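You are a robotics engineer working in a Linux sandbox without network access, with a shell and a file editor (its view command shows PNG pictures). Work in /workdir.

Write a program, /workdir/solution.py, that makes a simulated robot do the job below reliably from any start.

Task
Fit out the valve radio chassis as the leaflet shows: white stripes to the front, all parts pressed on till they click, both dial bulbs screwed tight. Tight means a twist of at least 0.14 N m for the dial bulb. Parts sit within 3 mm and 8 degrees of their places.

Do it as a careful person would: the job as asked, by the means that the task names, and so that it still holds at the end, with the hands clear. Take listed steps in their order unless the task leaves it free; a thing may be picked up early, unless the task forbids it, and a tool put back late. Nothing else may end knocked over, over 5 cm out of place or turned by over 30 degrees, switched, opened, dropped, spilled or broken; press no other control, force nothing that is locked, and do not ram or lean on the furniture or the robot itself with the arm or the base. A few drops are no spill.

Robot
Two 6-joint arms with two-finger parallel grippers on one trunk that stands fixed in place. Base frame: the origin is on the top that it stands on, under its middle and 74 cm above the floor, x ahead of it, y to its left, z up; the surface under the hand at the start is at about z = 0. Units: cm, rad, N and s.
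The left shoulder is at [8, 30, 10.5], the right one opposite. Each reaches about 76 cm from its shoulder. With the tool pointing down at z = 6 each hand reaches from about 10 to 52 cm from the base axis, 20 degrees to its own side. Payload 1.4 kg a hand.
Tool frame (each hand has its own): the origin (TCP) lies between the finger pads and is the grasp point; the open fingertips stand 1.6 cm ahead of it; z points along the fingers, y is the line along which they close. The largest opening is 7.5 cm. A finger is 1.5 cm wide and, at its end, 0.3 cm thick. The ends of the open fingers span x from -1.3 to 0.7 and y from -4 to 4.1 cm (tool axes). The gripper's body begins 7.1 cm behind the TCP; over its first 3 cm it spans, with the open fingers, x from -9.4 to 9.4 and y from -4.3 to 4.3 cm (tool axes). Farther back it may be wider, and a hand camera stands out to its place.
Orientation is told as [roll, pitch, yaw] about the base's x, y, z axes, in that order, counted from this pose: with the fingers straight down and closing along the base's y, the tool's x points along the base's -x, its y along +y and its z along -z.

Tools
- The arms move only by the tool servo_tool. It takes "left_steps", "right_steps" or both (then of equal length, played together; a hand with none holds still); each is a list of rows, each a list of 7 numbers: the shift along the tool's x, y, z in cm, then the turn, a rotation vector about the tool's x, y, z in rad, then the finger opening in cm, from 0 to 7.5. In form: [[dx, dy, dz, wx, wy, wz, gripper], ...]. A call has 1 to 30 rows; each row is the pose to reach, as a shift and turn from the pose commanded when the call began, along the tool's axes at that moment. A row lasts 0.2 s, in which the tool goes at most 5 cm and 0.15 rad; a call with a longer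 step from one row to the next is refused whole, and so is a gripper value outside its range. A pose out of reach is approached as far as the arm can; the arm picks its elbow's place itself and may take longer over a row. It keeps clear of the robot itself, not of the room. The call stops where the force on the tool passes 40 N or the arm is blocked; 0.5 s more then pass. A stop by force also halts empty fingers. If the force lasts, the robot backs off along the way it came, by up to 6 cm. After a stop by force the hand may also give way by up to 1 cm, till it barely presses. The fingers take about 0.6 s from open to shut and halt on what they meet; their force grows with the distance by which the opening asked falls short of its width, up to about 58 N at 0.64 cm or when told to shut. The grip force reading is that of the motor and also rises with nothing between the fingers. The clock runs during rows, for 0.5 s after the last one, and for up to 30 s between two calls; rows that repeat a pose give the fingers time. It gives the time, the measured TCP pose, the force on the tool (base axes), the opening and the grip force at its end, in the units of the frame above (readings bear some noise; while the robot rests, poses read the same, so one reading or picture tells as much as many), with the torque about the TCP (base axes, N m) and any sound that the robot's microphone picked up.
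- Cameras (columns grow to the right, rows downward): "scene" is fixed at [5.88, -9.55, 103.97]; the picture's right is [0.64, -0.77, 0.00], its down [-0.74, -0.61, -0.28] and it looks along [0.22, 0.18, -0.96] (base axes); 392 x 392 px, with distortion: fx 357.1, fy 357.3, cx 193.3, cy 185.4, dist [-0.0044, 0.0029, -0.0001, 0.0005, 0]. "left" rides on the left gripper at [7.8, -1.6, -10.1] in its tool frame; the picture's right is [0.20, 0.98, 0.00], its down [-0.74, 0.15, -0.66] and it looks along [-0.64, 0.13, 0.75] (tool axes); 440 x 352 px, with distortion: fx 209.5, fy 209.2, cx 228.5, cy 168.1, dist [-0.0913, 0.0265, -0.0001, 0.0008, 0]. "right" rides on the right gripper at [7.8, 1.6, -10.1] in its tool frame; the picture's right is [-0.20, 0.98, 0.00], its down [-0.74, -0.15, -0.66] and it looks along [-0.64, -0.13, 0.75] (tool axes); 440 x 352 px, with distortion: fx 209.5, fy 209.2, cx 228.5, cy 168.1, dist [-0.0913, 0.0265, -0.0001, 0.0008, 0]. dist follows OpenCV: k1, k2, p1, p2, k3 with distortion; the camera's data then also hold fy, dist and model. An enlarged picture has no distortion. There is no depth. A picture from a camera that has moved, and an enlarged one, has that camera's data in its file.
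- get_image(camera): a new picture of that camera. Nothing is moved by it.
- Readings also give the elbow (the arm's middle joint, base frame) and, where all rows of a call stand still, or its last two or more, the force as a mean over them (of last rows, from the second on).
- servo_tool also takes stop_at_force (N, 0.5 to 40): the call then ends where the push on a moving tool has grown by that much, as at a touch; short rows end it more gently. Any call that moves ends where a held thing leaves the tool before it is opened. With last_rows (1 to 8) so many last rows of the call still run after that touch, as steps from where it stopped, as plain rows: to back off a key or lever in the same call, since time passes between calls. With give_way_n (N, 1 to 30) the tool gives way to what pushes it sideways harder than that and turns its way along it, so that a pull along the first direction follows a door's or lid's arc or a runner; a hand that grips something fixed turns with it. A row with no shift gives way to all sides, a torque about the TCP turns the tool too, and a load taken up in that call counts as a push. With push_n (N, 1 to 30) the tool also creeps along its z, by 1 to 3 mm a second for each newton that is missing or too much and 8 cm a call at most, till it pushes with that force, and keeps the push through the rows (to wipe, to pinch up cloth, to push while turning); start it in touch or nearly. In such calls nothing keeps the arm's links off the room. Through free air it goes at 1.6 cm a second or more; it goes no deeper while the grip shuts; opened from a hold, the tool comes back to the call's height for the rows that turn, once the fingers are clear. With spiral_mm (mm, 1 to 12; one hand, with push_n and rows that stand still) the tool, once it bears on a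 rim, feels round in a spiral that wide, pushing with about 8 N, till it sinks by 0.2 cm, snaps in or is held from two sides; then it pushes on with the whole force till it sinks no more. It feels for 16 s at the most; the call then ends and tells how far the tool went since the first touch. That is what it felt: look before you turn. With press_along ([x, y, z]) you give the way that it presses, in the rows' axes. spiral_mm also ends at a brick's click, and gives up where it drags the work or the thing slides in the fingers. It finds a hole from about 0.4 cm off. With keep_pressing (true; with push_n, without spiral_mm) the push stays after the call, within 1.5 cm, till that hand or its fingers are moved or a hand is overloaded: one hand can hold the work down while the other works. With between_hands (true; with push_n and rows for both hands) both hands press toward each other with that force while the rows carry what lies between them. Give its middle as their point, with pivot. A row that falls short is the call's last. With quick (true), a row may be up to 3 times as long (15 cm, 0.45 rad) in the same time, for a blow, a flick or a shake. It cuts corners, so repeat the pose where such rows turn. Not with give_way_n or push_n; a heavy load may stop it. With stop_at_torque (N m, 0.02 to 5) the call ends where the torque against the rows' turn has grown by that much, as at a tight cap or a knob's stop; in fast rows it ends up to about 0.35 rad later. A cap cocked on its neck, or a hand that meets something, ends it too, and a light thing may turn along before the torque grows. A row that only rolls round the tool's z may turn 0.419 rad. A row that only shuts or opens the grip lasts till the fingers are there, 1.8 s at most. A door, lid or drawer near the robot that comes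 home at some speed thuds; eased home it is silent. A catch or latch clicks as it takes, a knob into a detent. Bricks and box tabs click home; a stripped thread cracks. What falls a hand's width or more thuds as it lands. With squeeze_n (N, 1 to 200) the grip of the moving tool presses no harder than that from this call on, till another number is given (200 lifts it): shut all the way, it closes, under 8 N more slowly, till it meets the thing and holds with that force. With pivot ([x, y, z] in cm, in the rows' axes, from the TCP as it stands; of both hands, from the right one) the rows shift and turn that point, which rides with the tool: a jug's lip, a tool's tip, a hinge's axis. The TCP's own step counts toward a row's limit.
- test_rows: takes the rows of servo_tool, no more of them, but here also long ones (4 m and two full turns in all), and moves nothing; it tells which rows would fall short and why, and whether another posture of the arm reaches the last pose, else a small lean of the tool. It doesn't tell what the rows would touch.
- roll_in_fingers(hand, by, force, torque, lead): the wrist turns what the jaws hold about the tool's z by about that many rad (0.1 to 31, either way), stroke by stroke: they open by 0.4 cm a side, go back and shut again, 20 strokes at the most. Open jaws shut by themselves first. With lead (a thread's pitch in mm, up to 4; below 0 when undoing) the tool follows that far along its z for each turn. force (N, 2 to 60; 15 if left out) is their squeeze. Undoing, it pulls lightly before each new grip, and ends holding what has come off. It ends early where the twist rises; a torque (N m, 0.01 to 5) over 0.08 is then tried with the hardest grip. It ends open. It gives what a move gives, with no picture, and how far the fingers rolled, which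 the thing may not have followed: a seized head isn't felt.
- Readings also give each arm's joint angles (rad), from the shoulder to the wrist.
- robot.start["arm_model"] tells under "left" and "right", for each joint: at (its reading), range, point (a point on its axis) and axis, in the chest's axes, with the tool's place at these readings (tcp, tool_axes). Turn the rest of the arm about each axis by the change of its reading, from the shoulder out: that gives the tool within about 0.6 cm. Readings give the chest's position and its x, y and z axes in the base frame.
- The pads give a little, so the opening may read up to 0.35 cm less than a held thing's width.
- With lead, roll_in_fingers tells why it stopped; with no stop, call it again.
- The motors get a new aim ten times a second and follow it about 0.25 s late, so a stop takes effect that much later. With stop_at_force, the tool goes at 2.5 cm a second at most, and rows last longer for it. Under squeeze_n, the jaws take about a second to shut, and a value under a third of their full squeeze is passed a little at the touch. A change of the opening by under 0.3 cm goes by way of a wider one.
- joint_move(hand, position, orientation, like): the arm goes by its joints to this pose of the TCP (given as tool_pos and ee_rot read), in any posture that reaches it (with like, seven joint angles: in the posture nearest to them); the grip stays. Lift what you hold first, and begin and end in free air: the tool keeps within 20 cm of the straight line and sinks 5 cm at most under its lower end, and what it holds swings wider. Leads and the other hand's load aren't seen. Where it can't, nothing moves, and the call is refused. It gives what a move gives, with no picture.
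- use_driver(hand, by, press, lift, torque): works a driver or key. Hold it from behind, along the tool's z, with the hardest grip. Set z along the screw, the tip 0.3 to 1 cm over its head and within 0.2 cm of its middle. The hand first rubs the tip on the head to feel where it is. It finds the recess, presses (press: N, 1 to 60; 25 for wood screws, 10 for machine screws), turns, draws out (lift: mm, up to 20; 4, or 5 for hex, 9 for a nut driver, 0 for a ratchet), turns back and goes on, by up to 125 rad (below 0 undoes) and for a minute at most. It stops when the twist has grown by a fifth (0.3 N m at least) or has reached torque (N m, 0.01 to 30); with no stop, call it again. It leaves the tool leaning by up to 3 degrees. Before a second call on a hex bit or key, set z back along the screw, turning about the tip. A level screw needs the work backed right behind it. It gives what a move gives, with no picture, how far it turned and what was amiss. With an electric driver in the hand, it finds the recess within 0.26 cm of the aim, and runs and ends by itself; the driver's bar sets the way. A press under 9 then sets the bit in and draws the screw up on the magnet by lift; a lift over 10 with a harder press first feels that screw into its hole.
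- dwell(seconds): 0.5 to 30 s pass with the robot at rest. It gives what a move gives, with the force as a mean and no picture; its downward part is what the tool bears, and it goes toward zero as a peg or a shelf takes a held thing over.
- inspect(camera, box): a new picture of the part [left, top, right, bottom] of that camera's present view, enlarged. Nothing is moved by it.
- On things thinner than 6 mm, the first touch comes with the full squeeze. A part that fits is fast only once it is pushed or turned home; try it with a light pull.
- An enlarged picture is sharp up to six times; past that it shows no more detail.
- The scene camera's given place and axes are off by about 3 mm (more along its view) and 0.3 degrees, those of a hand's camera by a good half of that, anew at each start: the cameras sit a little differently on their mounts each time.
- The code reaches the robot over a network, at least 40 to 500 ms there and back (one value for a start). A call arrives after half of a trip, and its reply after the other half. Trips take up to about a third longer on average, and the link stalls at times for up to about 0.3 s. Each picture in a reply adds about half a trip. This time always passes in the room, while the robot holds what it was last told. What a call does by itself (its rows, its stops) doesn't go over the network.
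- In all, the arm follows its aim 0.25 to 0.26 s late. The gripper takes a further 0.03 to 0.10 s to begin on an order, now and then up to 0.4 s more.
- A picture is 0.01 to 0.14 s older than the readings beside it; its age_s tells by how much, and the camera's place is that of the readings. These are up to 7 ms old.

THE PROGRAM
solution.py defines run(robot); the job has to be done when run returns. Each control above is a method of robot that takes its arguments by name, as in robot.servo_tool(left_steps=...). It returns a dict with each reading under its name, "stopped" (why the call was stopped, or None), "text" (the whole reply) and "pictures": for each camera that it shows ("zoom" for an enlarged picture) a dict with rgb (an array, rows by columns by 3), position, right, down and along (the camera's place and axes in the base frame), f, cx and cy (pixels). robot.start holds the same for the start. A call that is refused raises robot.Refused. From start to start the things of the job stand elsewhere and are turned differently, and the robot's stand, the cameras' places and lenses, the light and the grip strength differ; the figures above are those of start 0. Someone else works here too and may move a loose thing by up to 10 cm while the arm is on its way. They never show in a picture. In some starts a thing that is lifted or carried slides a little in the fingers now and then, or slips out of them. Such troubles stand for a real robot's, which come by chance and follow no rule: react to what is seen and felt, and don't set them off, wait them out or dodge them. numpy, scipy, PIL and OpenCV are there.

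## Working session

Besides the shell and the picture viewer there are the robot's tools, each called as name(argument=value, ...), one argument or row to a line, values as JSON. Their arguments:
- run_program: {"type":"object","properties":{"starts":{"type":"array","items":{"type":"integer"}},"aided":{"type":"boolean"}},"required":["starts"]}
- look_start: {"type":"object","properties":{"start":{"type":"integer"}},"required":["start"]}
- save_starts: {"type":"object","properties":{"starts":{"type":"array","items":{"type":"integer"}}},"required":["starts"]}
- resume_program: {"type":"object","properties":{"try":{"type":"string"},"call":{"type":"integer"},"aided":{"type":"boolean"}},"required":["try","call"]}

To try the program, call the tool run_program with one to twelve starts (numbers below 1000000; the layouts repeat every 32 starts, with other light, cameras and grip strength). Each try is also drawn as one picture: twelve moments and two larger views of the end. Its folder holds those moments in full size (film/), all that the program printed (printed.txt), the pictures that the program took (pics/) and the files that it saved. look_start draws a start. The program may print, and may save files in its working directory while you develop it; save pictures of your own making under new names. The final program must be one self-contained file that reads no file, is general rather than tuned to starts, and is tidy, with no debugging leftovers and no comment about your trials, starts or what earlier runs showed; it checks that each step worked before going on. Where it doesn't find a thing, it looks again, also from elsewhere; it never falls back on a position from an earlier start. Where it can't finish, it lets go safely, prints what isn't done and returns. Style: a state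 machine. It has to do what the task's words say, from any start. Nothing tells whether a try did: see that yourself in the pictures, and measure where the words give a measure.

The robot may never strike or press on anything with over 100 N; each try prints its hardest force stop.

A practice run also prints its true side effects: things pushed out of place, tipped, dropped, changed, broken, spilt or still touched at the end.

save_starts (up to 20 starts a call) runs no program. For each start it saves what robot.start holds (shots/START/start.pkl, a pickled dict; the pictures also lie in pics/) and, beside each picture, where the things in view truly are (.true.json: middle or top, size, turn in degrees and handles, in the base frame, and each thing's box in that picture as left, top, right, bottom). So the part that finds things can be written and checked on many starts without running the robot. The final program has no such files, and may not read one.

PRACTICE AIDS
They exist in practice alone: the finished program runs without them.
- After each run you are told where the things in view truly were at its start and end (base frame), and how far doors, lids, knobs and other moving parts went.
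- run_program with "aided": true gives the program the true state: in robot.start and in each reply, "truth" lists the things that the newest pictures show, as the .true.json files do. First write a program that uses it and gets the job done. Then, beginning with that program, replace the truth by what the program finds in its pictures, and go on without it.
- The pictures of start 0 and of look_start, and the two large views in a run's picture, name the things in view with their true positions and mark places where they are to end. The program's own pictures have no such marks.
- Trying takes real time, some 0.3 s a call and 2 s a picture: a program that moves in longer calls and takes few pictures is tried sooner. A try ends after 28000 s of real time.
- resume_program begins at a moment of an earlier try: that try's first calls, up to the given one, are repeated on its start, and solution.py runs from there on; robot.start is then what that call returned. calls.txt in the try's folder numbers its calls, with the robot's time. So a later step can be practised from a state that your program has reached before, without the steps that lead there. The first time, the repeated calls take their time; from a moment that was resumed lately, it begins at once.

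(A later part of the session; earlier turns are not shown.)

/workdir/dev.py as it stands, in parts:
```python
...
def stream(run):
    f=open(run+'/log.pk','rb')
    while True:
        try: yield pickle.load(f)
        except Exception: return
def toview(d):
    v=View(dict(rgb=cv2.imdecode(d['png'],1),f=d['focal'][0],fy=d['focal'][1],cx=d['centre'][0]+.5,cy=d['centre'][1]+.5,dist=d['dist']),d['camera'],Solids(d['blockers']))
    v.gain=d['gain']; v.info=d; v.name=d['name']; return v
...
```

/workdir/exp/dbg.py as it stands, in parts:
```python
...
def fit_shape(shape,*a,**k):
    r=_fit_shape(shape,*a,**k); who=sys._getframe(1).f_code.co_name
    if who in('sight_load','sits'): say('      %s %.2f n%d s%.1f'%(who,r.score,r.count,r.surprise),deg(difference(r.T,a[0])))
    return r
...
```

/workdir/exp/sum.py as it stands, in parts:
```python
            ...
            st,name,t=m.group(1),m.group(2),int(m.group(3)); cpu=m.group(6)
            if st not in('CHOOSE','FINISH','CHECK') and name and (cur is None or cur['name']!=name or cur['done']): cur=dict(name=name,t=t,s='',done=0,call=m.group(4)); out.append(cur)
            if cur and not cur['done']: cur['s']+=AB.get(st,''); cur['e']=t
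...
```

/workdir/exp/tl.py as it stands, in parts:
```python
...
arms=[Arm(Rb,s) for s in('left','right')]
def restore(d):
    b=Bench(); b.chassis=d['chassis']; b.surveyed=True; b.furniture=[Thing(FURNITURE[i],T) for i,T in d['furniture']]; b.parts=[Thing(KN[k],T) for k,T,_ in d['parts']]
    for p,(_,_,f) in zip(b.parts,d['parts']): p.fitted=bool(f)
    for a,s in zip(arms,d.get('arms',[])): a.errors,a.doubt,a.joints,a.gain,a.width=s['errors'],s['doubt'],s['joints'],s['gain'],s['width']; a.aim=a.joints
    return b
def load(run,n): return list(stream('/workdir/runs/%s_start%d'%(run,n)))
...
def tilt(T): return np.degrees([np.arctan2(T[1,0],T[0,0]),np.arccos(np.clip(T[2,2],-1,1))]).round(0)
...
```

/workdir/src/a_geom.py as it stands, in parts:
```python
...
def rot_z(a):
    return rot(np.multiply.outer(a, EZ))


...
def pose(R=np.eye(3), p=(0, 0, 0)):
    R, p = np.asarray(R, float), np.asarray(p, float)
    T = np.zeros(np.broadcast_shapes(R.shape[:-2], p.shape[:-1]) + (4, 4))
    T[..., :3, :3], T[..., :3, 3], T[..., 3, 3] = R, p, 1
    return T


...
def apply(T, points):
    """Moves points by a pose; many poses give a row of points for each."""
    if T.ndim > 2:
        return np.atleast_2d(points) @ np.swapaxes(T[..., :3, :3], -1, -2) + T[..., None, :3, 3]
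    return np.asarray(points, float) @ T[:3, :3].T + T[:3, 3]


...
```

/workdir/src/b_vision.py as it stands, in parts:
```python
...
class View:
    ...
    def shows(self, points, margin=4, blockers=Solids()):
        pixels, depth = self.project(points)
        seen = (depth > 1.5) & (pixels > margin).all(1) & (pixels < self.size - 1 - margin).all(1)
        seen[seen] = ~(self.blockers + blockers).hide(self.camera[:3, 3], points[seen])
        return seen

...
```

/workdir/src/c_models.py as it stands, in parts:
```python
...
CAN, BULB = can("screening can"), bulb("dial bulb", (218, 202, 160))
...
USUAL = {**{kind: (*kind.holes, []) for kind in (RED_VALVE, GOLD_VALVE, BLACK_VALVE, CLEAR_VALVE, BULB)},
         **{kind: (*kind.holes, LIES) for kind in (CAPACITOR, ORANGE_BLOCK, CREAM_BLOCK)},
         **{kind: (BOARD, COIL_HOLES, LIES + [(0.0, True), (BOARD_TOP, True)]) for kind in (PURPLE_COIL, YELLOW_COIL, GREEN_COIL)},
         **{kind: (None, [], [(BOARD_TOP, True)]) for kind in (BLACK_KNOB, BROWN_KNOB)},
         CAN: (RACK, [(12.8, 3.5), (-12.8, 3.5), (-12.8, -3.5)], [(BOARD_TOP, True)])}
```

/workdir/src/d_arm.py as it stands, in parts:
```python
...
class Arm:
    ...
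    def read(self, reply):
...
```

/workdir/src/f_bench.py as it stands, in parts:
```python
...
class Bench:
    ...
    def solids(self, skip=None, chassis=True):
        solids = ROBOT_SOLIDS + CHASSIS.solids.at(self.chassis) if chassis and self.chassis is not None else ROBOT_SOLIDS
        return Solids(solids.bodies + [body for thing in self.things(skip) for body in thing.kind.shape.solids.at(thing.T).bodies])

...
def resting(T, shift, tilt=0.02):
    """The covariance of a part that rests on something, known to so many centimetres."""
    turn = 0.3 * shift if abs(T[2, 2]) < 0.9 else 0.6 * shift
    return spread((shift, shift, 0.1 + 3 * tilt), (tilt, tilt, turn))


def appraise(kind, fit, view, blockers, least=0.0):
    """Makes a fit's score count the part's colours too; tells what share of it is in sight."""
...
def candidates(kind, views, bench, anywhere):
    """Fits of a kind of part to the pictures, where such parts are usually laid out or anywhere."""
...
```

```bash
cd /workdir; python exp/sum.py 033
```

```text
46: t2010 cpu104 done 20/21 46~ 45 42 55 51 51 48 47 50 48 47 51 51~ 55~
    ok  dial bulb @122 194s: iagn~ w{stopped in row 25 left hand: held }R w
    ok  black knob @639 64s: ia? iS iagnp
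    ok  orange block @709 77s: iagd iagnp
    ok  cream block @794 253s: iagd iagd ia? ia? iagd ia? iagnd iagnp
    ok  capacitor @1054 87s: iagd iagnp
    ok  capacitor @1149 221s: iiagd iagd iagd iagd iagnp
    BAD red valve @2010 0s: F
55: t1793 cpu74 done 20/21 52~ 46 51 45 50 54 50 45 50 45 50 52 51 48 49 40
    ok  dial bulb @121 188s: iagn~ w{arm fell short}R w
    ok  orange block @700 94s: iagd iagnp
    ok  capacitor @920 96s: iagd iagnp
    ok  green coil @1135 211s: iagnp{stopped in row 8 right hand: arm w}Rnp{stopped in row 8 right hand: arm w}Rd iagd iagnp
    BAD red valve @1793 0s: F
56: t2216 cpu84 done 20/21 35 54 56 53 56 45 55 57 60 55 50 52 47
    ok  dial bulb @135 201s: iagn~ w{stopped in row 24 left hand: held }R w
    ok  dial bulb @389 278s: iagn~~~{ doesnt go in}Rn~~~{ doesnt go in}Rn~d iagn~ w
    ok  black knob @912 94s: iS iagnp
    ok  orange block @1013 152s: iagd iagnd iagnp
    ok  cream block @1173 147s: iagd iagn~pX iagp
    ok  capacitor @1328 99s: iagd iagnp
    ok  capacitor @1436 99s: iagd iagnp
    BAD red valve @2216 0s: F
60: t2033 cpu86 done 20/21 69~ 56~ 47 42 39 52 43 37 47 46 45 45 47 44
    ok  orange block @679 90s: iagd iagnp
    ok  cream block @776 84s: iagd iagnp
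    ok  capacitor @867 101s: iagd iagnp{stopped in row 9 right hand: arm w}R
    ok  capacitor @975 96s: iagd iagnp{stopped in row 9 right hand: arm w}R
    ok  purple coil @1078 384s: iagn~~~{ doesnt go in}Rn~~~{ doesnt go in}Rd{ cant be brought over its place}Rd iag{stopped in row 13 left hand: held }RS iagd iagd iagnp
    ok  green coil @1529 89s: iagd iagnp
    BAD red valve @2033 0s: F
61: t1957 cpu82 done 20/21 65~ 51 37 49 46 43 41 48 52 48 49 51 38
    ok  dial bulb @311 215s: iagn~ w{stopped in row 25 right hand: held}R w{stopped in row 15 right hand: held}R w
    ok  brown knob @557 125s: iagn~~~{ doesnt go in}Rn~p
    ok  orange block @790 168s: ia? iagd iagnd iagnp
    ok  cream block @964 100s: iagd iagn~p
    ok  capacitor @1072 98s: iagd iagnp
    ok  capacitor @1179 129s: iagd iagn{ cant be brought over its place}Rnp
    ok  yellow coil @1373 97s: iagd iagnp
    BAD red valve @1957 0s: F
62: t1820 cpu88 done 20/21 61~ 53~ 39 41 40 53~ 41 50 48 46 46 45 45~
    ok  brown knob @513 62s: ia? iS iagnp
    ok  orange block @673 139s: iagd iagd iagnp
    ok  cream block @819 92s: iagd iagnp
    ok  capacitor @918 102s: iagd iagn~p
    ok  capacitor @1028 91s: iagd iagnp
    ok  purple coil @1128 104s: iagd iagnp
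    ok  green coil @1286 98s: iagd iagnp
    BAD red valve @1820 0s: F
63: t1870 cpu77 done 19/20 54~ 37 38 40 47 48 61 54 58~ 48 51 57~
    ok  dial bulb @127 258s: iagn~ w{arm fell short}R w{stopped in row 20 left hand: held }R w{stopped in row 19 left hand: held }R w
    ok  orange block @730 110s: iagd iagnp
    ok  cream block @848 92s: iagd iagnp
    ok  capacitor @948 99s: iagd iagnp
    ok  capacitor @1055 109s: iagd iagnp
    ok  screening can @1537 109s: iagnp iagnp
    ok  gold valve @1653 87s: iagn~~p
    BAD red valve @1870 0s: F
64: t2209 cpu153 done 20/21 51~ 40 33 46 43 51 49 48~ 38 41 44 45 42 46~
    ok  dial bulb @328 68s: iagn~~ w
    ok  brown knob @568 67s: ia? iS iagnp
    ok  orange block @679 138s: iagd iagnd iagnp
    ok  cream block @824 289s: iag{hand doesnt get all way down}R iagd{stopped in row 10 right hand: held}RSM S i?ag{hand doesnt get all way down}R iag{hand met something on its way down}R iagn~p
    ok  capacitor @1121 192s: iagd iS iagd iag{hand doesnt get all way down}R iagnp
    ok  screening can @1640 311s: iS iS ia? iS iS iagnp
    BAD red valve @2209 0s: F
65: t1830 cpu68 done 20/21 59~ 51~ 34 41 49 67 49 61 61 65~ 49 63 53 59 52 59 50
    ok  orange block @678 112s: iagd iagnp
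    ok  cream block @799 103s: iagd iagnp
    ok  capacitor @911 121s: iagd iagnp{stopped in row 9 right hand: arm w}R
    BAD red valve @1830 0s: F
67: t1602 cpu71 done 20/21 63~ 31 47 38 50 46 45 47 47~ 40 45 38 42 47 47 41
    ok  dial bulb @300 218s: iagn~ w{stopped in row 12 right hand: held}R w{stopped in row 21 right hand: held}R w
    ok  orange block @679 93s: iagd iagnp
    ok  cream block @779 103s: iagd iagnp
    ok  capacitor @948 86s: iagd iagnp
    BAD red valve @1602 0s: F
68: t1994 cpu76 done 20/21 78~ 64~ 48 44 66 53 57 62~ 47 68 57 56 52 54 51
    ok  black knob @693 90s: ia? iS iagnp
    ok  orange block @790 104s: iagd iagnp
    ok  cream block @903 109s: iagd iagnp
    ok  capacitor @1020 127s: iagd iagnp
    ok  capacitor @1156 114s: iagd iagnp
    BAD red valve @1994 0s: F
69: t1681 cpu79 done 20/21 64~ 51~ 44 45 35 46 46 38 47 44 44 42 45 40
    ok  orange block @632 121s: iag{hand doesnt get all way down}R iagd iagnp
    ok  cream block @759 84s: iagd iagnp
    ok  capacitor @850 90s: iagd iagnp
    ok  capacitor @948 82s: iagd iagnp
    ok  yellow coil @1091 101s: iagd iagnp
    ok  green coil @1199 74s: iag{hand met something on its way down}R iagnp
    BAD red valve @1681 0s: F
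```

View /workdir/runs/033_start69/film.png

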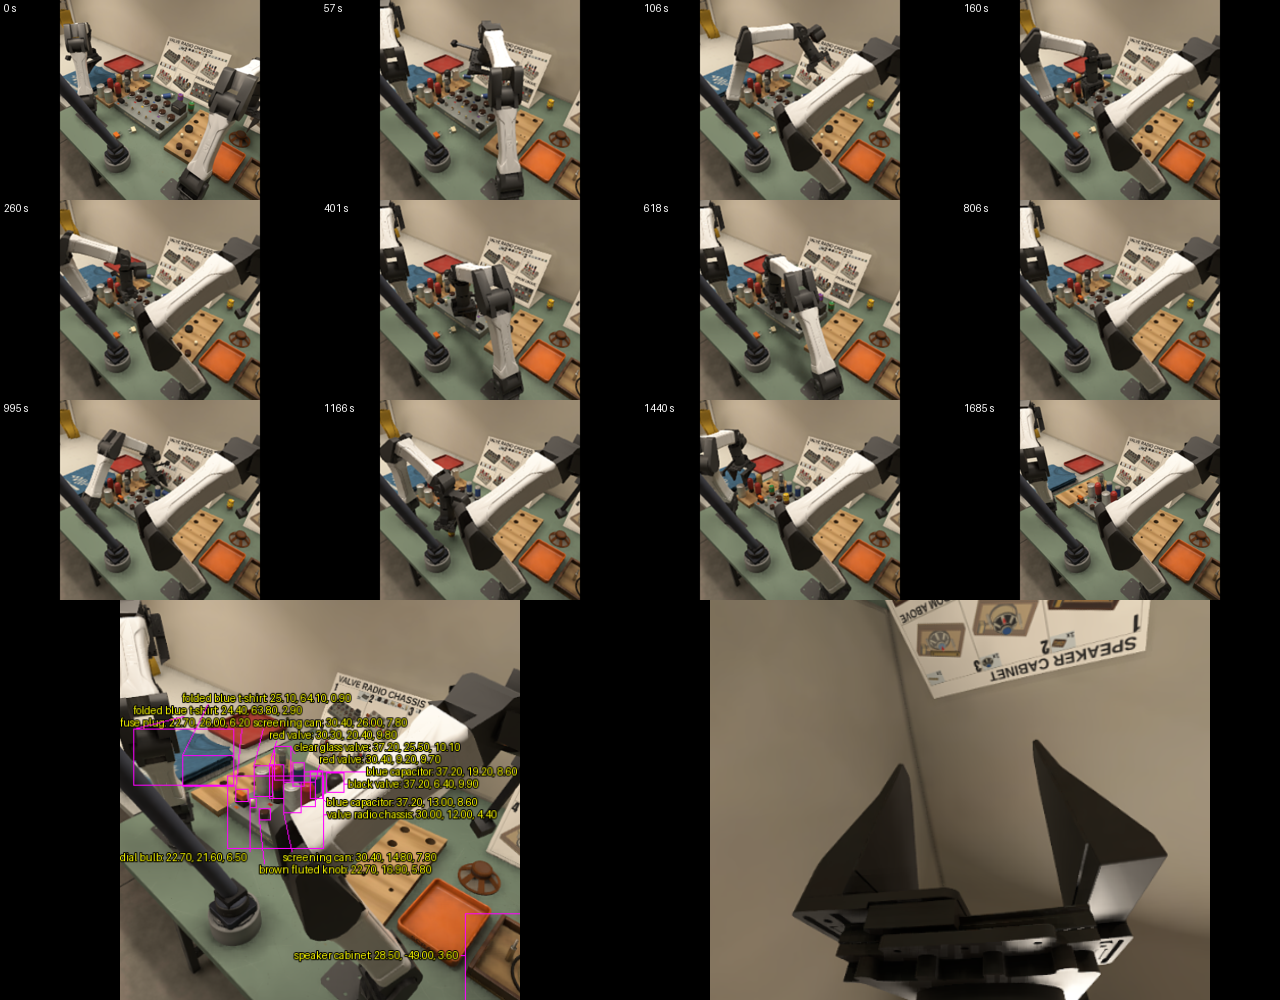

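```bash
cd /workdir && sed -i "s/if st not in('CHOOSE','FINISH','CHECK')/if st not in('CHOOSE','FINISH','CHECK','REVIEW')/" exp/sum.py && cat > exp/t134.py <<'EOF'
"""t134.py RUN: last true pose seen of each coil/block, in the chassis frame"""
exec(open('/workdir/dev.py').read())
import sys,glob
for r in sorted(glob.glob('/workdir/runs/%s_start*'%sys.argv[1]),key=lambda r:int(r.split('start')[-1])):
    last={}
    for d in stream(r):
        if d.get('truth'):
            for t in d['truth']: last[t['name']]=(t,d.get('n'))
    ch=last['valve radio chassis'][0]; out=[]
    a=np.radians(ch['turn']+90) if 'turn' in ch else print(ch)
    for n,(t,k) in sorted(last.items()):
        if 'coil' in n or 'block' in n or 'orange' in n and 'tray' not in n or 'cream' in n:
            p=rot_z(-a)@(np.array(t['middle'])-np.array(ch['middle'])*[1,1,0]); out.append('%s %s %.0f'%(n.split()[0],p.round(1),(t['turn']-ch['turn']+180)%360-180))
    print(r[-3:],' | '.join(out))
print(sorted(last))
EOF
python exp/t134.py 033 2>&1 | tail -20
```

```text
{'name': 'valve radio chassis', 'centre': [27.2, 41.7, 4.4], 'size': [33.0, 21.0, 8.8], 'yaw': -90.0, 'tilt': 0, 'foot_top_z': [0.0, 8.8]}
Traceback (most recent call last):
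  File "/workdir/exp/t134.py", line 13, in <module>
    p=rot_z(-a)@(np.array(t['middle'])-np.array(ch['middle'])*[1,1,0]); out.append('%s %s %.0f'%(n.split()[0],p.round(1),(t['turn']-ch['turn']+180)%360-180))
            ^^
TypeError: bad operand type for unary -: 'NoneType'
```

```bash
cd /workdir && ./lg 033 63 1560 1592 | cut -c1-170 | tail -24; echo ------; ./lg 033 64 1640 1900 'learn|plan ' | cut -c1-150 | head -70
```

```text
INSERT t1562 c963 v125
 load [0.15 -0.08 0. -0.31 0.72 0.11]
 align [6.6] off [-0.04 -0.01 6.55 -0.03 -0.13 -0.03] F [0.1 -0.5 -1.4] w 4.28
 load [0.16 -0.07 -0. -0.35 0.73 0.22]
 align [6.6] off [0.1 0.06 6.59 -0. -0. 0.11] F [0.2 -0.2 -1.5] w 4.28
 align [1.15] off [-0.09 -0. 1.09 0.06 0.06 -0.04] F [0.8 0.5 1.3] w 4.28
 load [0.21 -0.09 0.08 -0.09 1.34 0.23]
 align [1.15] off [-0.05 0.02 1.2 0.1 -0.05 0.08] F [0.2 -0.1 0.9] w 4.28
 ! 1589.8 ['heard: snap']
 lower [0.25 0.04 1.5 ] off [-0.16 0.08 0.46 -0.02 0.17 0.09] F [1.2 0.2 6.3] w 4.28
PRESS t1590 c987 v128
 pressed True off [-0.16 0.08 0.46 -0.02 0.17 0.09] F [1.2 0.2 6.3] w 4.28
RELEASE t1590 c987 v128
 grip (5.16,) 5.17
 grip (7.5,) 7.46
------
CHECK t1640 c1117 v159
INSPECT t1640 c1117 v159 screening can
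 sight_chassis 0.00 n0 s0.0 view 160
 chassis not seen, view 160
 best 0.31 n271 s0.2 view 161
 best 0.25 n215 s0.3 view 161
 best 0.31 n271 s0.2 view 161
 best 0.26 n216 s0.2 view 161
 best 0.07 n284 s0.2 view 161
 chassis not seen, view 162
 best 0.18 n193 s0.2 view 163
 best 0.32 n296 s0.9 view 163
 best 0.19 n189 s0.3 view 163
 best 0.41 n298 s0.5 view 163
 best 0.25 n300 s0.5 view 163
SEARCH t1652 c1126 v163
 chassis not seen, view 164
 sight_chassis 0.00 n0 s0.0 view 166
 chassis not seen, view 166
 chassis not seen, view 167
 missing []
INSPECT t1698 c1150 v170 screening can
 chassis not seen, view 171
 follow_planks 0.45 n51 s0.3 view 171
 best 0.20 n300 s0.2 view 172
 best 0.24 n202 s0.2 view 172
 best 0.20 n300 s0.3 view 172
 best 0.24 n199 s0.3 view 172
 best 0.13 n270 s0.5 view 172
 sight_chassis 0.00 n0 s0.0 view 173
 chassis not seen, view 173
 best 0.25 n244 s0.2 view 174
 best 0.23 n142 s0.2 view 174
 best 0.26 n244 s0.2 view 174
 best 0.23 n143 s0.2 view 174
 best 0.06 n286 s0.2 view 174
SEARCH t1711 c1158 v174
 sight_chassis 0.00 n0 s0.0 view 175
 chassis not seen, view 175
 sight_chassis 0.19 n20 s0.1 view 176
 chassis not seen, view 176
 chassis not seen, view 180
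 missing []
INSPECT t1752 c1182 v181 screening can
 sight_chassis 0.00 n0 s0.0 view 182
 chassis not seen, view 182
 best 0.25 n254 s0.2 view 183
 best 0.41 n182 s0.1 view 183
 sight_thing 0.41 n180 s0.1 view 183
 thing screening can True [50.11 1.03 4.52] [92.51 92.5 ]
APPROACH t1757 c1186 v183
 sight_thing 0.11 n300 s3.1 view 184
 thing screening can False [50.11 1.03 4.52] [92.51 92.5 ]
 pick right 384 of 1200 z [-0.02 0.38 -0.92]
INSPECT t1766 c1191 v184 screening can
 best 0.11 n300 s0.5 view 186
 best 0.17 n182 s0.2 view 186
 best 0.25 n145 s0.6 view 186
 best 0.17 n182 s0.4 view 186
 best 0.06 n251 s0.4 view 186
 chassis not seen, view 187
 best 0.30 n300 s0.1 view 188
 best 0.24 n248 s0.3 view 188
 best 0.30 n300 s0.3 view 188
 best 0.26 n286 s0.6 view 188
 best 0.08 n300 s0.2 view 188
SEARCH t1773 c1199 v188
 chassis not seen, view 189
 sight_chassis 0.00 n0 s0.0 view 192
 chassis not seen, view 192
```

```bash
cd /workdir && sed -i "s/'middle'/'centre'/g; s/'turn'/'yaw'/g" exp/t134.py && python exp/t134.py 033 2>&1 | tail -20; grep "found" runs/033_start64/out.txt; grep "thing screening" runs/033_start64/out.txt; cat src/f_bench.py
```

```text
t46 green [ 0.4 14.   7.5] 1 | purple [ 0.4 -8.4  7.5] 0 | yellow [0.4 2.8 7.5] 0
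t55 green [ 0.5 14.   7.5] 0 | purple [ 0.4 -8.4  7.5] 0 | yellow [0.5 2.8 7.5] 0
t56 green [ 0.4 14.   7.5] 0 | purple [ 0.4 -8.4  7.5] 1 | yellow [0.4 2.8 7.5] 2
t60 coil [  4.6 -24.8   1. ] 0 | green [ 0.4 14.   7.5] 0 | purple [ 0.4 -8.4  7.5] 0 | valve [ 5.  25.5  1. ] 0 | yellow [0.4 2.8 7.5] 0
t61 green [ 0.4 14.   7.5] 0 | purple [ 0.4 -8.4  7.5] -1 | yellow [0.4 2.8 7.5] 0
t62 green [ 0.4 14.   7.5] 0 | purple [ 0.4 -8.4  7.5] 0 | yellow [0.4 2.8 7.6] 0
t63 green [ 0.4 14.   7.5] 0 | purple [ 0.4 -8.4  7.5] -1 | yellow [0.4 2.8 7.5] 1
t64 green [ 0.4 14.   7.5] 0 | purple [ 0.4 -8.4  7.5] 0 | yellow [0.4 2.8 7.5] 1
t65 green [ 0.3 14.1  7.5] 0 | purple [ 0.5 -8.4  7.5] 1 | yellow [0.4 2.8 7.5] 0
t67 green [ 0.3 14.   7.5] 0 | purple [ 0.5 -8.4  7.5] 1 | yellow [0.4 2.8 7.5] 0
t68 green [ 0.4 14.   7.5] 0 | purple [ 0.4 -8.4  7.5] 1 | yellow [0.4 2.8 7.5] 0
t69 green [ 0.4 14.   7.5] 1 | purple [ 0.4 -8.4  7.5] -1 | yellow [0.4 2.8 7.5] 0
['black valve', 'blue capacitor', 'brown fluted knob', 'clear glass valve', 'dial bulb', 'gold valve', 'green coil', 'purple coil', 'red valve', 'screening can', 'valve radio chassis', 'yellow coil']
    found leaflet [53.77 11.79  0.  ] [0.06 0.02]
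    found leaflet [ 53.99 -49.54  -0.  ] [0.13 0.01]
    found board [ 35.14 -13.76   0.  ] [0.22 0.01]
    found rack [29.84 36.99  0.  ] [2.52 0.  ]
    found tray [ 28.71 -30.77  -0.  ] [0.43 0.01]
    found speaker basket [ 44.84 -30.95  -0.  ] [-3.9   0.01]
    found black valve [35.93 40.84  1.98] [4.93 0.31]
    found red valve [23.36 33.09  2.02] [6.   0.27]
    found red valve [23.04 40.18  1.99] [4.1  0.57]
    found black knob [ 41.46 -17.23   1.99] [-0.28  0.07]
    found dial bulb [ 28.63 -17.29   2.  ] [0.29 0.01]
    found cream block [10.68 -8.31  0.77] [158.94  90.42]
    found orange block [ 28.   -22.64   0.79] [46.81 89.92]
    found gold valve [29.52 40.53  2.  ] [-3.8   0.16]
    found screening can [42.44 40.99  2.04] [1.58 0.14]
    found capacitor [42.53 20.15  1.48] [-132.62   90.19]
    found capacitor [50.56 23.08  1.47] [-96.97  90.42]
    found dial bulb [ 28.58 -10.26   2.  ] [0.1  0.02]
    found screening can [16.89 32.87  2.04] [4.46 0.25]
    found clear valve [29.84 33.44  2.01] [3.18 0.33]
    found brown knob [ 24.35 -12.46   2.03] [-0.43  0.04]
    found yellow coil [ 64.14 -18.76   1.48] [0.43 0.21]
    found purple coil [45.99  9.43  1.48] [0.01 0.09]
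    found green coil [13.63 -0.86  1.52] [1.03 0.11]
    thing screening can True [50.11  1.03  4.52] [92.51 92.5 ]
    thing screening can False [50.11  1.03  4.52] [92.51 92.5 ]
    thing screening can True [17.03 32.88  2.2 ] [2.4  0.51]
    thing screening can True [16.95 32.83  2.13] [1.8  0.31]
    thing screening can True [16.71 39.74  2.21] [2.82 0.71]
    thing screening can True [16.6  39.87  2.19] [3.16 0.29]
    thing screening can True [42.25 40.93  2.14] [13.9   1.02]
    thing screening can True [42.15 40.93  2.19] [12.98  0.07]


# ---------------------------------------------------------------- what is known of the bench
TRUNK = [post_at(0, 0, 5.2, 0, 8), post_at(0, 0, 3.5, 0, 90), block_at((-70, -3, 0), (0, 3, 90))]
ARM_PLATES = [block_at(base - (4.0, 10.0, 0), base + (4.0, 10.0, 0.4)) for base in ARM_BASE.values()]
# As seen from the chassis: the room's corner, and what lies on either side of the kit.
WALLS = [block_at((42, -120, 0), (60, 120, 120)), block_at((-100, -130, 0), (60, -92, 120))]
OTHER_WORK = [block_at((-16, -110, 0), (20, -51, 6)), block_at((-25, 38, 0), (42, 90, 10))]
ROBOT_SOLIDS = Solids([hull_planes(np.vstack([r * circle(8) + (x, y, z) for z in (0, top)]))
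                       for x, y, r, top in ((0, 0, 5.2, 8), (0, 0, 2.5, 90), (6, 30, 4.5, 14), (6, -30, 4.5, 14))])


class Thing:
    def __init__(self, kind, T):
        self.kind, self.T, self.misses, self.snags = kind, T, 0, 0
        self.fitted = self.handled = self.stripe_seen = False

    def middle(self):
        return apply(self.T, self.kind.middle)

    def upright(self):
        return self.T[2, 2] > 0.8

    def ends(self):
        return apply(self.T, [(0, 0, -self.kind.tail), (0, 0, self.kind.top)])


class Bench:
    def __init__(self):
        self.chassis, self.furniture, self.parts, self.surveyed = None, [], [], False
        self.mistakes, self.dropped = [], set()

    def things(self, skip=None):
        return [thing for thing in self.furniture + self.parts if thing is not skip]

    def bulk(self, skip=None):
        bulk = TRUNK + ARM_PLATES + [piece for thing in self.things(skip) for piece in placed(thing.kind.bulk, thing.T)]
        if not self.surveyed:
            bulk.append(block_at((-40, -120, -20), (90, 120, 13)))
        if self.chassis is None:
            return bulk + [block_at((50, -120, 0), (90, 120, 30)), block_at((-70, -120, 0), (90, -50, 120))]
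        if not self.furniture:
            bulk += [piece for kind in FURNITURE for piece in placed(kind.bulk, self.chassis @ kind.usual)]
        return bulk + placed(CHASSIS_BULK + WALLS + OTHER_WORK, self.chassis)

    def solids(self, skip=None, chassis=True):
        solids = ROBOT_SOLIDS + CHASSIS.solids.at(self.chassis) if chassis and self.chassis is not None else ROBOT_SOLIDS
        return Solids(solids.bodies + [body for thing in self.things(skip) for body in thing.kind.shape.solids.at(thing.T).bodies])

    def level(self, points, rim=0.0):
        """The height of the ground at these points, with the tops taken so much wider than they are."""
        heights = np.zeros(len(points))
        for T, (length, width, z) in [(self.chassis, (10.4, 16.4, DECK))] + [(f.T, f.kind.top) for f in self.furniture if f.kind.top]:
            heights[(np.abs(apply(inv(T), points)[:, :2]) < (length + rim, width + rim)).all(1)] = z
        return heights

    def within(self, points):
        """Whether points lie on the part of the mat where the kit is laid out."""
        x, y = apply(inv(self.chassis), points)[:, :2].T
        return (points[:, 0] > -9) & (x < 41) & (y > -53) & (y < 37)

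    def cells(self, step):
        """Points all over the open bench."""
        cells = apply(self.chassis, grid(-40, 40, -51, 38, step, 1.0))
        cells[:, 2] += self.level(cells)
        taken = Room(TRUNK + [post_at(*base[:2], 6.0, 0, 14) for base in ARM_BASE.values()]
                     + [piece for f in FURNITURE[:2] for piece in placed([block_at((0, -21, 0), (30, 21, 9))], self.chassis @ f.usual)])
        return cells[self.within(cells) & (taken.clearance(np.c_[cells, np.zeros(len(cells))]) > 0)]

    def free_for(self, kind, poses):
        """Whether such a part could be at these poses: nothing else is there, nor was it looked for there in vain."""
        bulk = TRUNK + placed(CHASSIS_BULK, self.chassis) + [piece for other in self.things() for piece in placed(other.kind.bulk, other.T)]
        bulk += [post_at(x, y, 1.5, 0, 20) for other, (x, y, _) in self.mistakes if other is kind]
        return Room(bulk).clearance(moved_balls(poses, np.array([(0, 0, kind.top / 2, 0.0)])))[:, 0] > 0.3

    def plank_under(self, kind, T):
        """The plank in whose holes a part sits at this pose, if it does."""
        sits = T[2, 2] > 0.8 and abs(T[2, 3] - BOARD_TOP) < 0.6
        return next((thing for thing in self.furniture if sits and thing.kind is kind.holes[0]), None)

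    def shift(self, thing, T, but=None):
        """Takes a thing to be at a new pose, and with a plank the loose parts on it."""
        for part in self.parts if thing.kind in (BOARD, RACK) else []:
            if part is not but and not part.fitted and (np.abs(apply(inv(thing.T), part.middle())[:2]) < thing.kind.top[:2]).all():
                part.T = T @ inv(thing.T) @ part.T
        thing.T = T

    def missing(self, kind):
        return KIT.count(kind) - sum(part.kind is kind for part in self.parts)


# ---------------------------------------------------------------- finding things in pictures
def seek_chassis(view):
    """The best match for the chassis anywhere before the robot."""
    places = grid(12, 44, -44, 60, 8)
    places = places[view.shows(places + DECK * EZ)]
    if not len(places):
        return Fit(np.eye(4))
    scale = view.focal[0] / np.linalg.norm(places - view.camera[:3, 3], axis=1).mean()
    guesses = [pose(rot_z(yaw), place) for place in places for yaw in (-0.15, -0.05, 0.05, 0.15)]
    fit = search_shape(CHASSIS, guesses, view, spread((9, 9, 0.3), (0.01, 0.01, 0.2)), np.clip(5 * scale, 15, 35), level=DECK, tries=6)
    fit.T = pose(rot_z(np.arctan2(fit.T[1, 0], fit.T[0, 0])), fit.T[:3, 3] * (1, 1, 0))
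    return fit


def seek_furniture(kind, views, bench):
    """Where a piece of furniture stands: first by its colours, then by its edges."""
    T, rng, blockers = bench.chassis @ kind.usual, np.random.default_rng(0), bench.solids()
    seen = [view.spot_matches(kind.shape.spots, T[None], blockers)[1].sum() for view in views]
    views = [views[k] for k in np.argsort(seen)[::-1][:8]]
    spots = kind.shape.spots
    swapped = np.c_[spots[:, :6], spots[0, 6:] + MAT - spots[:, 6:]]
    for size in (4.0, 3.0, 2.0, 1.0, 0.5):
        steps = np.vstack([np.zeros(3), size * rng.normal(size=(250, 3))])
        poses = T @ pose(rot_z(0.02 * steps[:, 2]), steps * (1, 1, 0))
        matches, weights = np.concatenate([view.spot_matches(spots, poses, Solids()) for view in views], -1)
        matches -= np.hstack([view.spot_matches(swapped, poses)[0] for view in views])
        T = poses[np.argmax((matches * weights).sum(1) / (weights.sum(1) + 10))]
    return fit_shape(kind.shape, T, views, spread((0.7, 0.7, 0.01), (0.001, 0.001, 0.02)), (8, 5, 3, 2), blockers, count=200).T


def white_balance(views, bench):
    """The gains at which one camera shows the mat in its usual colour."""
    cells, blockers = bench.cells(2), bench.solids()
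    cells = cells[bench.level(cells) == 0] * (1, 1, 0)
    colours = np.vstack([sample(view.rgb, view.project(cells)[0][None])[0][view.shows(cells, 4, blockers)] for view in views])
    return MAT / np.median(colours, 0) if len(colours) > 30 else np.ones(3)


def hunches(kind, view, bench, blockers, rests):
    """Poses at which a picture has the colours of such a part: for each of a few places, the likeliest ways to lie."""
    pixels = 2.0 * np.argwhere(view.paint(kind.colour)[::2, ::2] > 0.45)[:, ::-1]
    poses, ways = [np.zeros((0, 4, 4))], [np.zeros(0)]
    for way, (level, upright) in enumerate(rests if len(pixels) else []):
        rest = kind.rests(upright)
        height = level + apply(rest[0], kind.middle)[2]
        points = np.unique(np.rint(view.on_level(pixels, height) / 0.5), axis=0) * 0.5 * (1, 1, 0) + height * EZ
        points = points[bench.within(points)]
        points = points[(bench.level(points, 0.5) == min(level, DECK)) | (bench.level(points, -0.5) == min(level, DECK))]
        points = points[::len(points) // 1500 + 1]
        points = points[view.shows(points, 4, blockers)]
        points = points[::len(points) * len(rest) // 5000 + 1] * (1, 1, 0) + level * EZ
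        poses.append(shifted(rest, points[:, None]).reshape(-1, 4, 4))
        ways.append(np.tile(100 * way + np.arange(len(rest)) // 4, len(points)))
    poses, ways, chosen = np.concatenate(poses), np.concatenate(ways), []
    if len(poses):
        scores = colour_share(kind, poses, [view])
        centres = apply(poses, kind.middle)[:, 0]
        for _ in range(KIT.count(kind) + 2):
            near = np.flatnonzero((np.linalg.norm(centres - centres[np.argmax(scores)], axis=1) < 3.0) & (scores > 0.2))
            order = near[np.argsort(-scores[near])]
            chosen += list(poses[order[np.sort(np.unique(ways[order], return_index=True)[1])[:6]]])
            scores[near] = 0
    return chosen


def colour_share(kind, poses, views, blockers=None):
    """For each pose: how far the pictures have the part's colours there, and others round about."""
    total, seen = 0.0, 1.0
    size = np.hypot(kind.radius, max(kind.middle[2], kind.top - kind.middle[2])) + 0.5
    for view in views:
        matches, weights = view.spot_matches(kind.shape.spots, poses, blockers)
        centres, depth = view.project(apply(poses, kind.middle)[:, 0])
        ring = centres[:, None] + (size * view.focal[0] / np.maximum(depth, 1))[:, None, None] * circle(12)[:, :2]
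        halo = sample(view.paint(kind.colour), ring).mean(1, keepdims=True)
        total, seen = total + ((matches - 0.7 * halo) * weights).sum(1), seen + weights.sum(1)
    return total / seen


def resting(T, shift, tilt=0.02):
    """The covariance of a part that rests on something, known to so many centimetres."""
    turn = 0.3 * shift if abs(T[2, 2]) < 0.9 else 0.6 * shift
    return spread((shift, shift, 0.1 + 3 * tilt), (tilt, tilt, turn))


def appraise(kind, fit, view, blockers, least=0.0):
    """Makes a fit's score count the part's colours too; tells what share of it is in sight."""
    matches, weights = view.spot_matches(kind.shape.spots, fit.T[None], blockers)
    facing = view.facing(kind.shape.spots, fit.T[None])
    # A block's sides take on the colour of what it stands on, so its upper face may speak for it.
    upper = weights * (kind.shape.spots[:, 3:6] @ fit.T[2, :3] > 0.7) * (kind in BLOCKS)
    fit.score *= np.clip(1.3 * max((matches * w).sum() / (w.sum() + 0.3) for w in (weights, upper)), least, 1.0)
    return weights.sum() / (facing[facing > 0.2].sum() + 1e-6)


def confirm(kind, T, views, blockers):
    """Fits a part to the pictures that show it best, and scores how far they bear it out."""
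    middle = apply(T, kind.middle)
    views = [view for view in views if view.shows(middle[None], 12, blockers)[0]]
    views = sorted(views, key=lambda view: np.linalg.norm(view.camera[:3, 3] - middle) ** 2 / (view.camera[2, 3] - middle[2]))
    steps, weights, scores = [np.zeros(6)], [0.3], [1e-3]
    for view in views[:3]:
        fit = fit_shape(kind.shape, T, [view], resting(T, 0.5, 0.02 if T[2, 2] > 0.9 else 0.06), (5, 3, 2), blockers, count=150)
        weights.append(appraise(kind, fit, view, blockers) ** 2)
        steps.append(difference(fit.T, T))
        scores.append(fit.score)
        if sum(weights) > 1.4 and max(scores) < 0.05:
            break
    return Fit(nudged(T, np.average(steps, 0, np.multiply(weights, np.square(scores)))), score=np.average(scores, 0, weights))


def candidates(kind, views, bench, anywhere):
    """Fits of a kind of part to the pictures, where such parts are usually laid out or anywhere."""
    blockers, (plank, places, rests) = bench.solids(), USUAL[kind]
    if anywhere:
        levels = (0.0, BOARD_TOP, DECK, SOCKET_TOP) if kind in bench.dropped else (0.0, BOARD_TOP)
        stands = kind.stands or (kind in BLOCKS and kind in bench.dropped)
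        rests = [(level, upright) for level in levels for upright in (True, False)[not stands or level == SOCKET_TOP:]]
        rests += [(TRANSFORMER_TOP, False)] * (kind in BLOCKS)
    guesses = [thing.T @ pose(p=(x, y, BOARD_TOP)) for thing in bench.furniture if thing.kind is plank for x, y in places]
    guesses = np.array(guesses + [T for view in views for T in hunches(kind, view, bench, blockers, rests)]).reshape(-1, 4, 4)
    if not len(guesses):
        return []
    shares, middles = colour_share(kind, guesses, views, blockers), apply(guesses, kind.middle)[:, 0]
    shares[:len(places)] += 0.1 if rests else 1.0
    shares[~bench.free_for(kind, guesses)] = -1
    found, wanted = [], bench.missing(kind)
    while shares.max() > 0.05 and len(found) < wanted + 4 and sum(fit.score > 0.3 for fit in found) < wanted:
        near = np.flatnonzero(np.linalg.norm(middles - middles[np.argmax(shares)], axis=1) < 3.0)
        tried = []
        for T in guesses[near[np.argsort(-shares[near] - (near < len(places)))]]:
            if len(tried) < 5 and all(abs(T[2, 3] - U[2, 3]) > 0.3 or T[:3, 2] @ U[:3, 2] < 0.8 for U in tried):
                tried.append(T)
        found.append(max((confirm(kind, T, views, blockers) for T in tried), key=lambda fit: fit.score))
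        found[-1].score += 0 if rests else 0.15
        shares[near] = -1
    return found


def seek_parts(views, bench, anywhere=False):
    """Adds to the bench the missing parts that the pictures show: first the plain cases, then those that are left."""
    for least in (0.33, 0.2) if anywhere else (0.33, 0.14):
        found = [(kind, fit) for kind in filter(bench.missing, KINDS) for fit in candidates(kind, views, bench, anywhere)]
        for kind, fit in sorted(found, key=lambda pair: -pair[1].score):
            if fit.score > least and bench.missing(kind) and bench.free_for(kind, fit.T[None])[0]:
                bench.parts.append(Thing(kind, fit.T))


def levelled(kind, T):
    """The same pose of a lying part, turned about its axis as its symmetry allows till its x points down."""
    if T[2, 2] > 0.8:
        return T
    turn = np.arctan2(-T[2, 1], -T[2, 0])
    return T @ pose(rot_z(np.pi * np.rint(turn / np.pi) if kind.turns == 2 else turn))


def at_depths(T, view):
    """A pose, and the same a little nearer to the camera and a little farther from it."""
    return shifted(T, np.outer([0, -0.04, 0.04, -0.08, 0.08], T[:3, 3] - view.camera[:3, 3]))


def locate(part, view, bench, doubt):
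    """Finds a part in a close picture: as it is thought to rest or, failing that, in any other way about there."""
    kind, T, blockers, room = part.kind, part.T, bench.solids(part), Room(bench.bulk(part))
    reach = min(1.6 * view.focal[0] / np.linalg.norm(part.middle() - view.camera[:3, 3]), 90)

    def best(groups, tilt):
        fits = [search_shape(kind.shape, group, view, doubt + resting(group[0], 0.8, tilt), reach, blockers, count=300) for group in groups]
        for fit in fits:
            appraise(kind, fit, view, blockers, 0.7 * (fit.score > 0.43 and (part.handled or kind not in LOOKALIKES)))
            if fit.T[2, 2] < 0.8 and room.clearance(np.r_[apply(fit.T, kind.top / 2 * EZ), kind.lying[2, 3]]) < -0.45:
                fit.score *= 0.6
        return max(fits, key=Fit.merit)

    turned = shifted(np.roll(TURNS, 6, 0) @ shifted(T, -part.middle()), part.middle())
    same = [at_depths(T, view)] if part.upright() else np.split(turned, 2)
    fit = best(same, 0.02)
    if fit.score < 0.3:
        balls = moved_balls(T, kind.balls)
        ground = max(bench.level(part.middle()[None])[0], (balls[:, 2] - balls[:, 3]).min())
        stances = (False, True)[:1 + (kind in bench.dropped)] if kind in BLOCKS else (not part.upright(),)
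        ways = [kind.rests(upright) for upright in stances]
        others = [group for way in ways for group in np.array_split(way, max(len(way) // 12, 1))]
        other = best(same + [shifted(group, part.middle() * (1, 1, 0) + ground * EZ) for group in others], 0.2)
        fit = other if other.merit() > 1.2 * fit.merit() else fit
    return fit


def pins_side(T, view, blockers):
    """Where a picture shows a block's pins: 1 if where they are thought to be, -1 if at its other end, 0 if it doesn't tell."""
    if abs(unit(view.camera[:3, 3] - T[:3, 3]) @ T[:3, 2]) > 0.85:
        return 0
    here, there = (fit_shape(BLOCK_PINS, U, [view], spread(0.07, 0.02), (5, 3, 2), blockers, count=100).score for U in (T, T @ BLOCK_FLIP))
    return int(here > max(2 * there, 0.12)) - int(there > max(2 * here, 0.25))


def stripe_turn(part, view, blockers):
    """By how much the stripe of a standing part is turned from where it is thought to be; None if it doesn't show."""
    turns = np.arange(120) * np.pi / 60
    poses, spots = part.T @ pose(rot_z(turns)), part.kind.stripe
    points = apply(poses, spots[:, :3])
    seen = view.shows(points.reshape(-1, 3), 4, blockers).reshape(len(turns), -1) & (view.facing(spots, poses) > 0.2)
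    white = (sample(view.rgb, view.project(points)[0]) * view.gain).min(-1)
    steps = white - np.maximum(np.roll(white, 7, 0), np.roll(white, -7, 0))
    votes = np.where(seen.sum(1) >= 2, np.where(seen, steps, np.inf).min(1), 0)
    votes = sum(np.roll(votes, k) for k in (-1, 0, 1)) / 3
    return turns[np.argmax(votes)] if votes.max() > 30 else None
```

```bash
cd /workdir && cat exp/t121.py; cat > exp/t135.py <<'EOF'
exec(open('/workdir/exp/tl.py').read())
np.set_printoptions(precision=2,suppress=True,linewidth=200)
L=load('033',64); s=[d for d in L if d['name']=='snap']; b=restore(s[0])
print([(k,T[:3,3],tilt(T)) for k,T,_ in s[1]['parts'] if 'can' in k or 'brown' in k])
V=[d for d in L if 'png' in d and d['name'] in('calibrate','survey')]
views=[toview(d) for d in V]
for v,d in zip(views,V): v.gain=arms[d['side']=='right'].gain
T=pose(p=(16.6,39.87,2.0)); bl=b.solids()
for v,d in zip(views,V):
    if v.shows(apply(T,CAN.middle),12,bl)[0]:
        f=fit_shape(CAN.shape,T,[v],resting(T,.5),(5,3,2),bl,count=150); s0=f.score; w=appraise(CAN,f,v,bl); print(d['n'],v.camera[:3,3],'%.2f %.2f w%.2f'%(s0,f.score,w),v.gain)
for f in candidates(CAN,views,b,False): print(f.T[:3,3],f.score)
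print(USUAL[CAN],CAN.colour)
EOF
python exp/t135.py; python exp/t121.py 033 64 "(16.6,39.9,5.6)" 1 40
```

```text
exec(open('/workdir/exp/tl.py').read())
run,n=sys.argv[1],int(sys.argv[2]); P=np.array(eval(sys.argv[3])); L=load(run,n); ims=[]
lo,hi=(int(a) for a in sys.argv[4:6]) if len(sys.argv)>4 else (0,9999)
for d in L:
    if 'png' in d and lo<=d['n']<=hi and d.get('side'):
        v=toview(d)
        if v.shows(P[None],20)[0]:
            px,dep=v.project(P[None]); r=3.2*v.focal[0]/dep[0]
            M=np.array([[r/110,0,px[0,0]-r],[0,r/110,px[0,1]-r]])
            im=cv2.warpAffine(np.ascontiguousarray(v.rgb[...,::-1]).astype(np.uint8),M,(220,220),flags=cv2.INTER_CUBIC|cv2.WARP_INVERSE_MAP)
            cv2.putText(im,'%d %s'%(d['n'],d['name']),(2,12),0,.45,(0,255,255),1); ims.append((-r,d['n'],im))
ims=sorted(sorted(ims,key=lambda t:t[0])[:12],key=lambda t:t[1]); save([i[2] for i in ims],6)
[('screening can', array([42.44, 40.99,  2.04]), array([2., 0.])), ('screening can', array([16.89, 32.87,  2.04]), array([4., 0.])), ('brown knob', array([ 24.35, -12.46,   2.03]), array([-0.,  0.])), ('brown knob', array([ 21.79, -18.73,   3.23]), array([-164.,   90.])), ('screening can', array([57.93, -5.09,  4.18]), array([12., 91.]))]Traceback (most recent call last):
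  File "/workdir/exp/t135.py", line 10, in <module>
    if v.shows(apply(T,CAN.middle),12,bl)[0]:
       ~~~~~~~^^^^^^^^^^^^^^^^^^^^^^^^^^^
  File "<string>", line 234, in shows
    return umr_all(a, axis, dtype, out, keepdims)
numpy.exceptions.AxisError: axis 1 is out of bounds for array of dimension 1
```

```bash
cd /workdir && sed -i 's/v.shows(apply(T,CAN.middle),12,bl)/v.shows(apply(T,CAN.middle).reshape(1,3),12,bl)/' exp/t135.py; cp tmp/s.png tmp/s1.png; python exp/t135.py | tail -12; grep -n "^CAN\b\|^CAN =" -B1 -A6 src/c_models.py; grep -n "^USUAL" -A12 src/c_models.py;  grep -n "def spot_matches" -B22 -A22 src/b_vision.py
```

```text
[('screening can', array([42.44, 40.99,  2.04]), array([2., 0.])), ('screening can', array([16.89, 32.87,  2.04]), array([4., 0.])), ('brown knob', array([ 24.35, -12.46,   2.03]), array([-0.,  0.])), ('brown knob', array([ 21.79, -18.73,   3.23]), array([-164.,   90.])), ('screening can', array([57.93, -5.09,  4.18]), array([12., 91.]))]
15 [19.   36.89 30.46] 0.53 0.13 w1.00 [0.91 0.93 1.  ]
[14.51 31.97  2.  ] 0.011525517161949038
[27.41 34.07  2.  ] 0.04843028713406347
[16.62 39.95  2.06] 0.10467661913781483
[ 20.03 -19.65   2.  ] 0.02382736574359251
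[37.98 38.5   2.  ] 0.002286240131012934
(<__main__.Furniture object at 0x7f45a836c2d0>, [(12.8, 3.5), (-12.8, 3.5), (-12.8, -3.5)], [(2.0, True)]) (230, 225, 215)
292-LOOKALIKES = (RED_VALVE, GOLD_VALVE, GREEN_COIL, YELLOW_COIL, PURPLE_COIL) + BLOCKS
293:CAN, BULB = can("screening can"), bulb("dial bulb", (218, 202, 160))
294-
295-# The leaflet's steps: each part's kind and where its origin goes on the chassis. Low parts come before tall neighbours.
296-STEPS = [[(BULB, (FRONT_ROW, 9.6, 6.0)), (BULB, (FRONT_ROW, -9.6, 6.0)),
297-          (BROWN_KNOB, (FRONT_ROW, 4.9, 4.8)), (BROWN_KNOB, (FRONT_ROW, -4.9, 4.8)), (BLACK_KNOB, (FRONT_ROW, 0, 4.8)),
298-          (ORANGE_BLOCK, (FRONT_ROW, 14.0, SOCKET_TOP)), (CREAM_BLOCK, (FRONT_ROW, -14.0, SOCKET_TOP))],
299-         [(CAPACITOR, (BACK_ROW, 1.0, SOCKET_TOP)), (CAPACITOR, (BACK_ROW, 7.2, SOCKET_TOP)),
310:USUAL = {**{kind: (*kind.holes, []) for kind in (RED_VALVE, GOLD_VALVE, BLACK_VALVE, CLEAR_VALVE, BULB)},
311-         **{kind: (*kind.holes, LIES) for kind in (CAPACITOR, ORANGE_BLOCK, CREAM_BLOCK)},
312-         **{kind: (BOARD, COIL_HOLES, LIES + [(0.0, True), (BOARD_TOP, True)]) for kind in (PURPLE_COIL, YELLOW_COIL, GREEN_COIL)},
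313-         **{kind: (None, [], [(BOARD_TOP, True)]) for kind in (BLACK_KNOB, BROWN_KNOB)},
314-         CAN: (RACK, [(12.8, 3.5), (-12.8, 3.5), (-12.8, -3.5)], [(BOARD_TOP, True)])}
236-        return seen
237-
238-    def rays(self, pixels):
239-        flat = (np.array(pixels, float).reshape(-1, 2) - self.centre) / self.focal
240-        if self.dist.any():
241-            flat = cv2.undistortPoints(flat[:, None], np.eye(3), self.dist)[:, 0]
242-        return unit(np.c_[flat, np.ones(len(flat))]) @ self.camera[:3, :3].T
243-
244-    def on_level(self, pixels, z):
245-        rays, eye = self.rays(pixels), self.camera[:3, 3]
246-        return eye + rays * ((z - eye[2]) / np.minimum(rays[:, 2], -0.02))[:, None]
247-
248-    def paint(self, colour, where=slice(None)):
249-        """How much the pixels look like this colour."""
250-        if self.shades is None:
251-            self.shades = shades(cv2.GaussianBlur(self.rgb.astype(np.float32), (0, 0), 0.8) * self.gain)
252-        return likeness(tuple(int(c) for c in colour))[self.shades[where]]
253-
254-    def facing(self, spots, poses):
255-        eyes = apply(inv(poses), self.camera[:3, 3])
256-        return (unit(eyes - spots[:, :3]) * spots[:, 3:6]).sum(-1)
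257-
258:    def spot_matches(self, spots, poses, blockers=None):
259-        """For each pose and spot: how well its colour is met (0 to 1), and how squarely it is seen."""
260-        points, facing = apply(poses, spots[:, :3]), self.facing(spots, poses)
261-        pixels, depth = self.project(points)
262-        seen = (facing > 0.2) & (depth > 1.5) & (pixels > 0).all(-1) & (pixels < self.size - 1).all(-1)
263-        if blockers is not None:
264-            seen[seen] = self.shows(points[seen], 0, blockers)
265-        x, y = np.rint(np.where(seen[..., None], pixels, 0)).astype(int).transpose(2, 0, 1)
266-        matches = np.zeros(seen.shape)
267-        for colour in np.unique(spots[:, 6:], axis=0):
268-            k = (spots[:, 6:] == colour).all(1)
269-            matches[:, k] = self.paint(colour, (y[:, k], x[:, k]))
270-        return matches, seen * facing
271-
272-    def gradients(self):
273-        if self.slopes is None:
274-            smooth = cv2.GaussianBlur(self.rgb.astype(np.float32), (0, 0), 0.7)
275-            self.slopes = [cv2.Sobel(smooth, cv2.CV_32F, i, 1 - i, scale=1 / 8) for i in (1, 0)]
276-        return self.slopes
277-
278-    def edge_maps(self):
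279-        """How much each pixel looks like an edge, for eight directions."""
280-        if self.maps is None:
```

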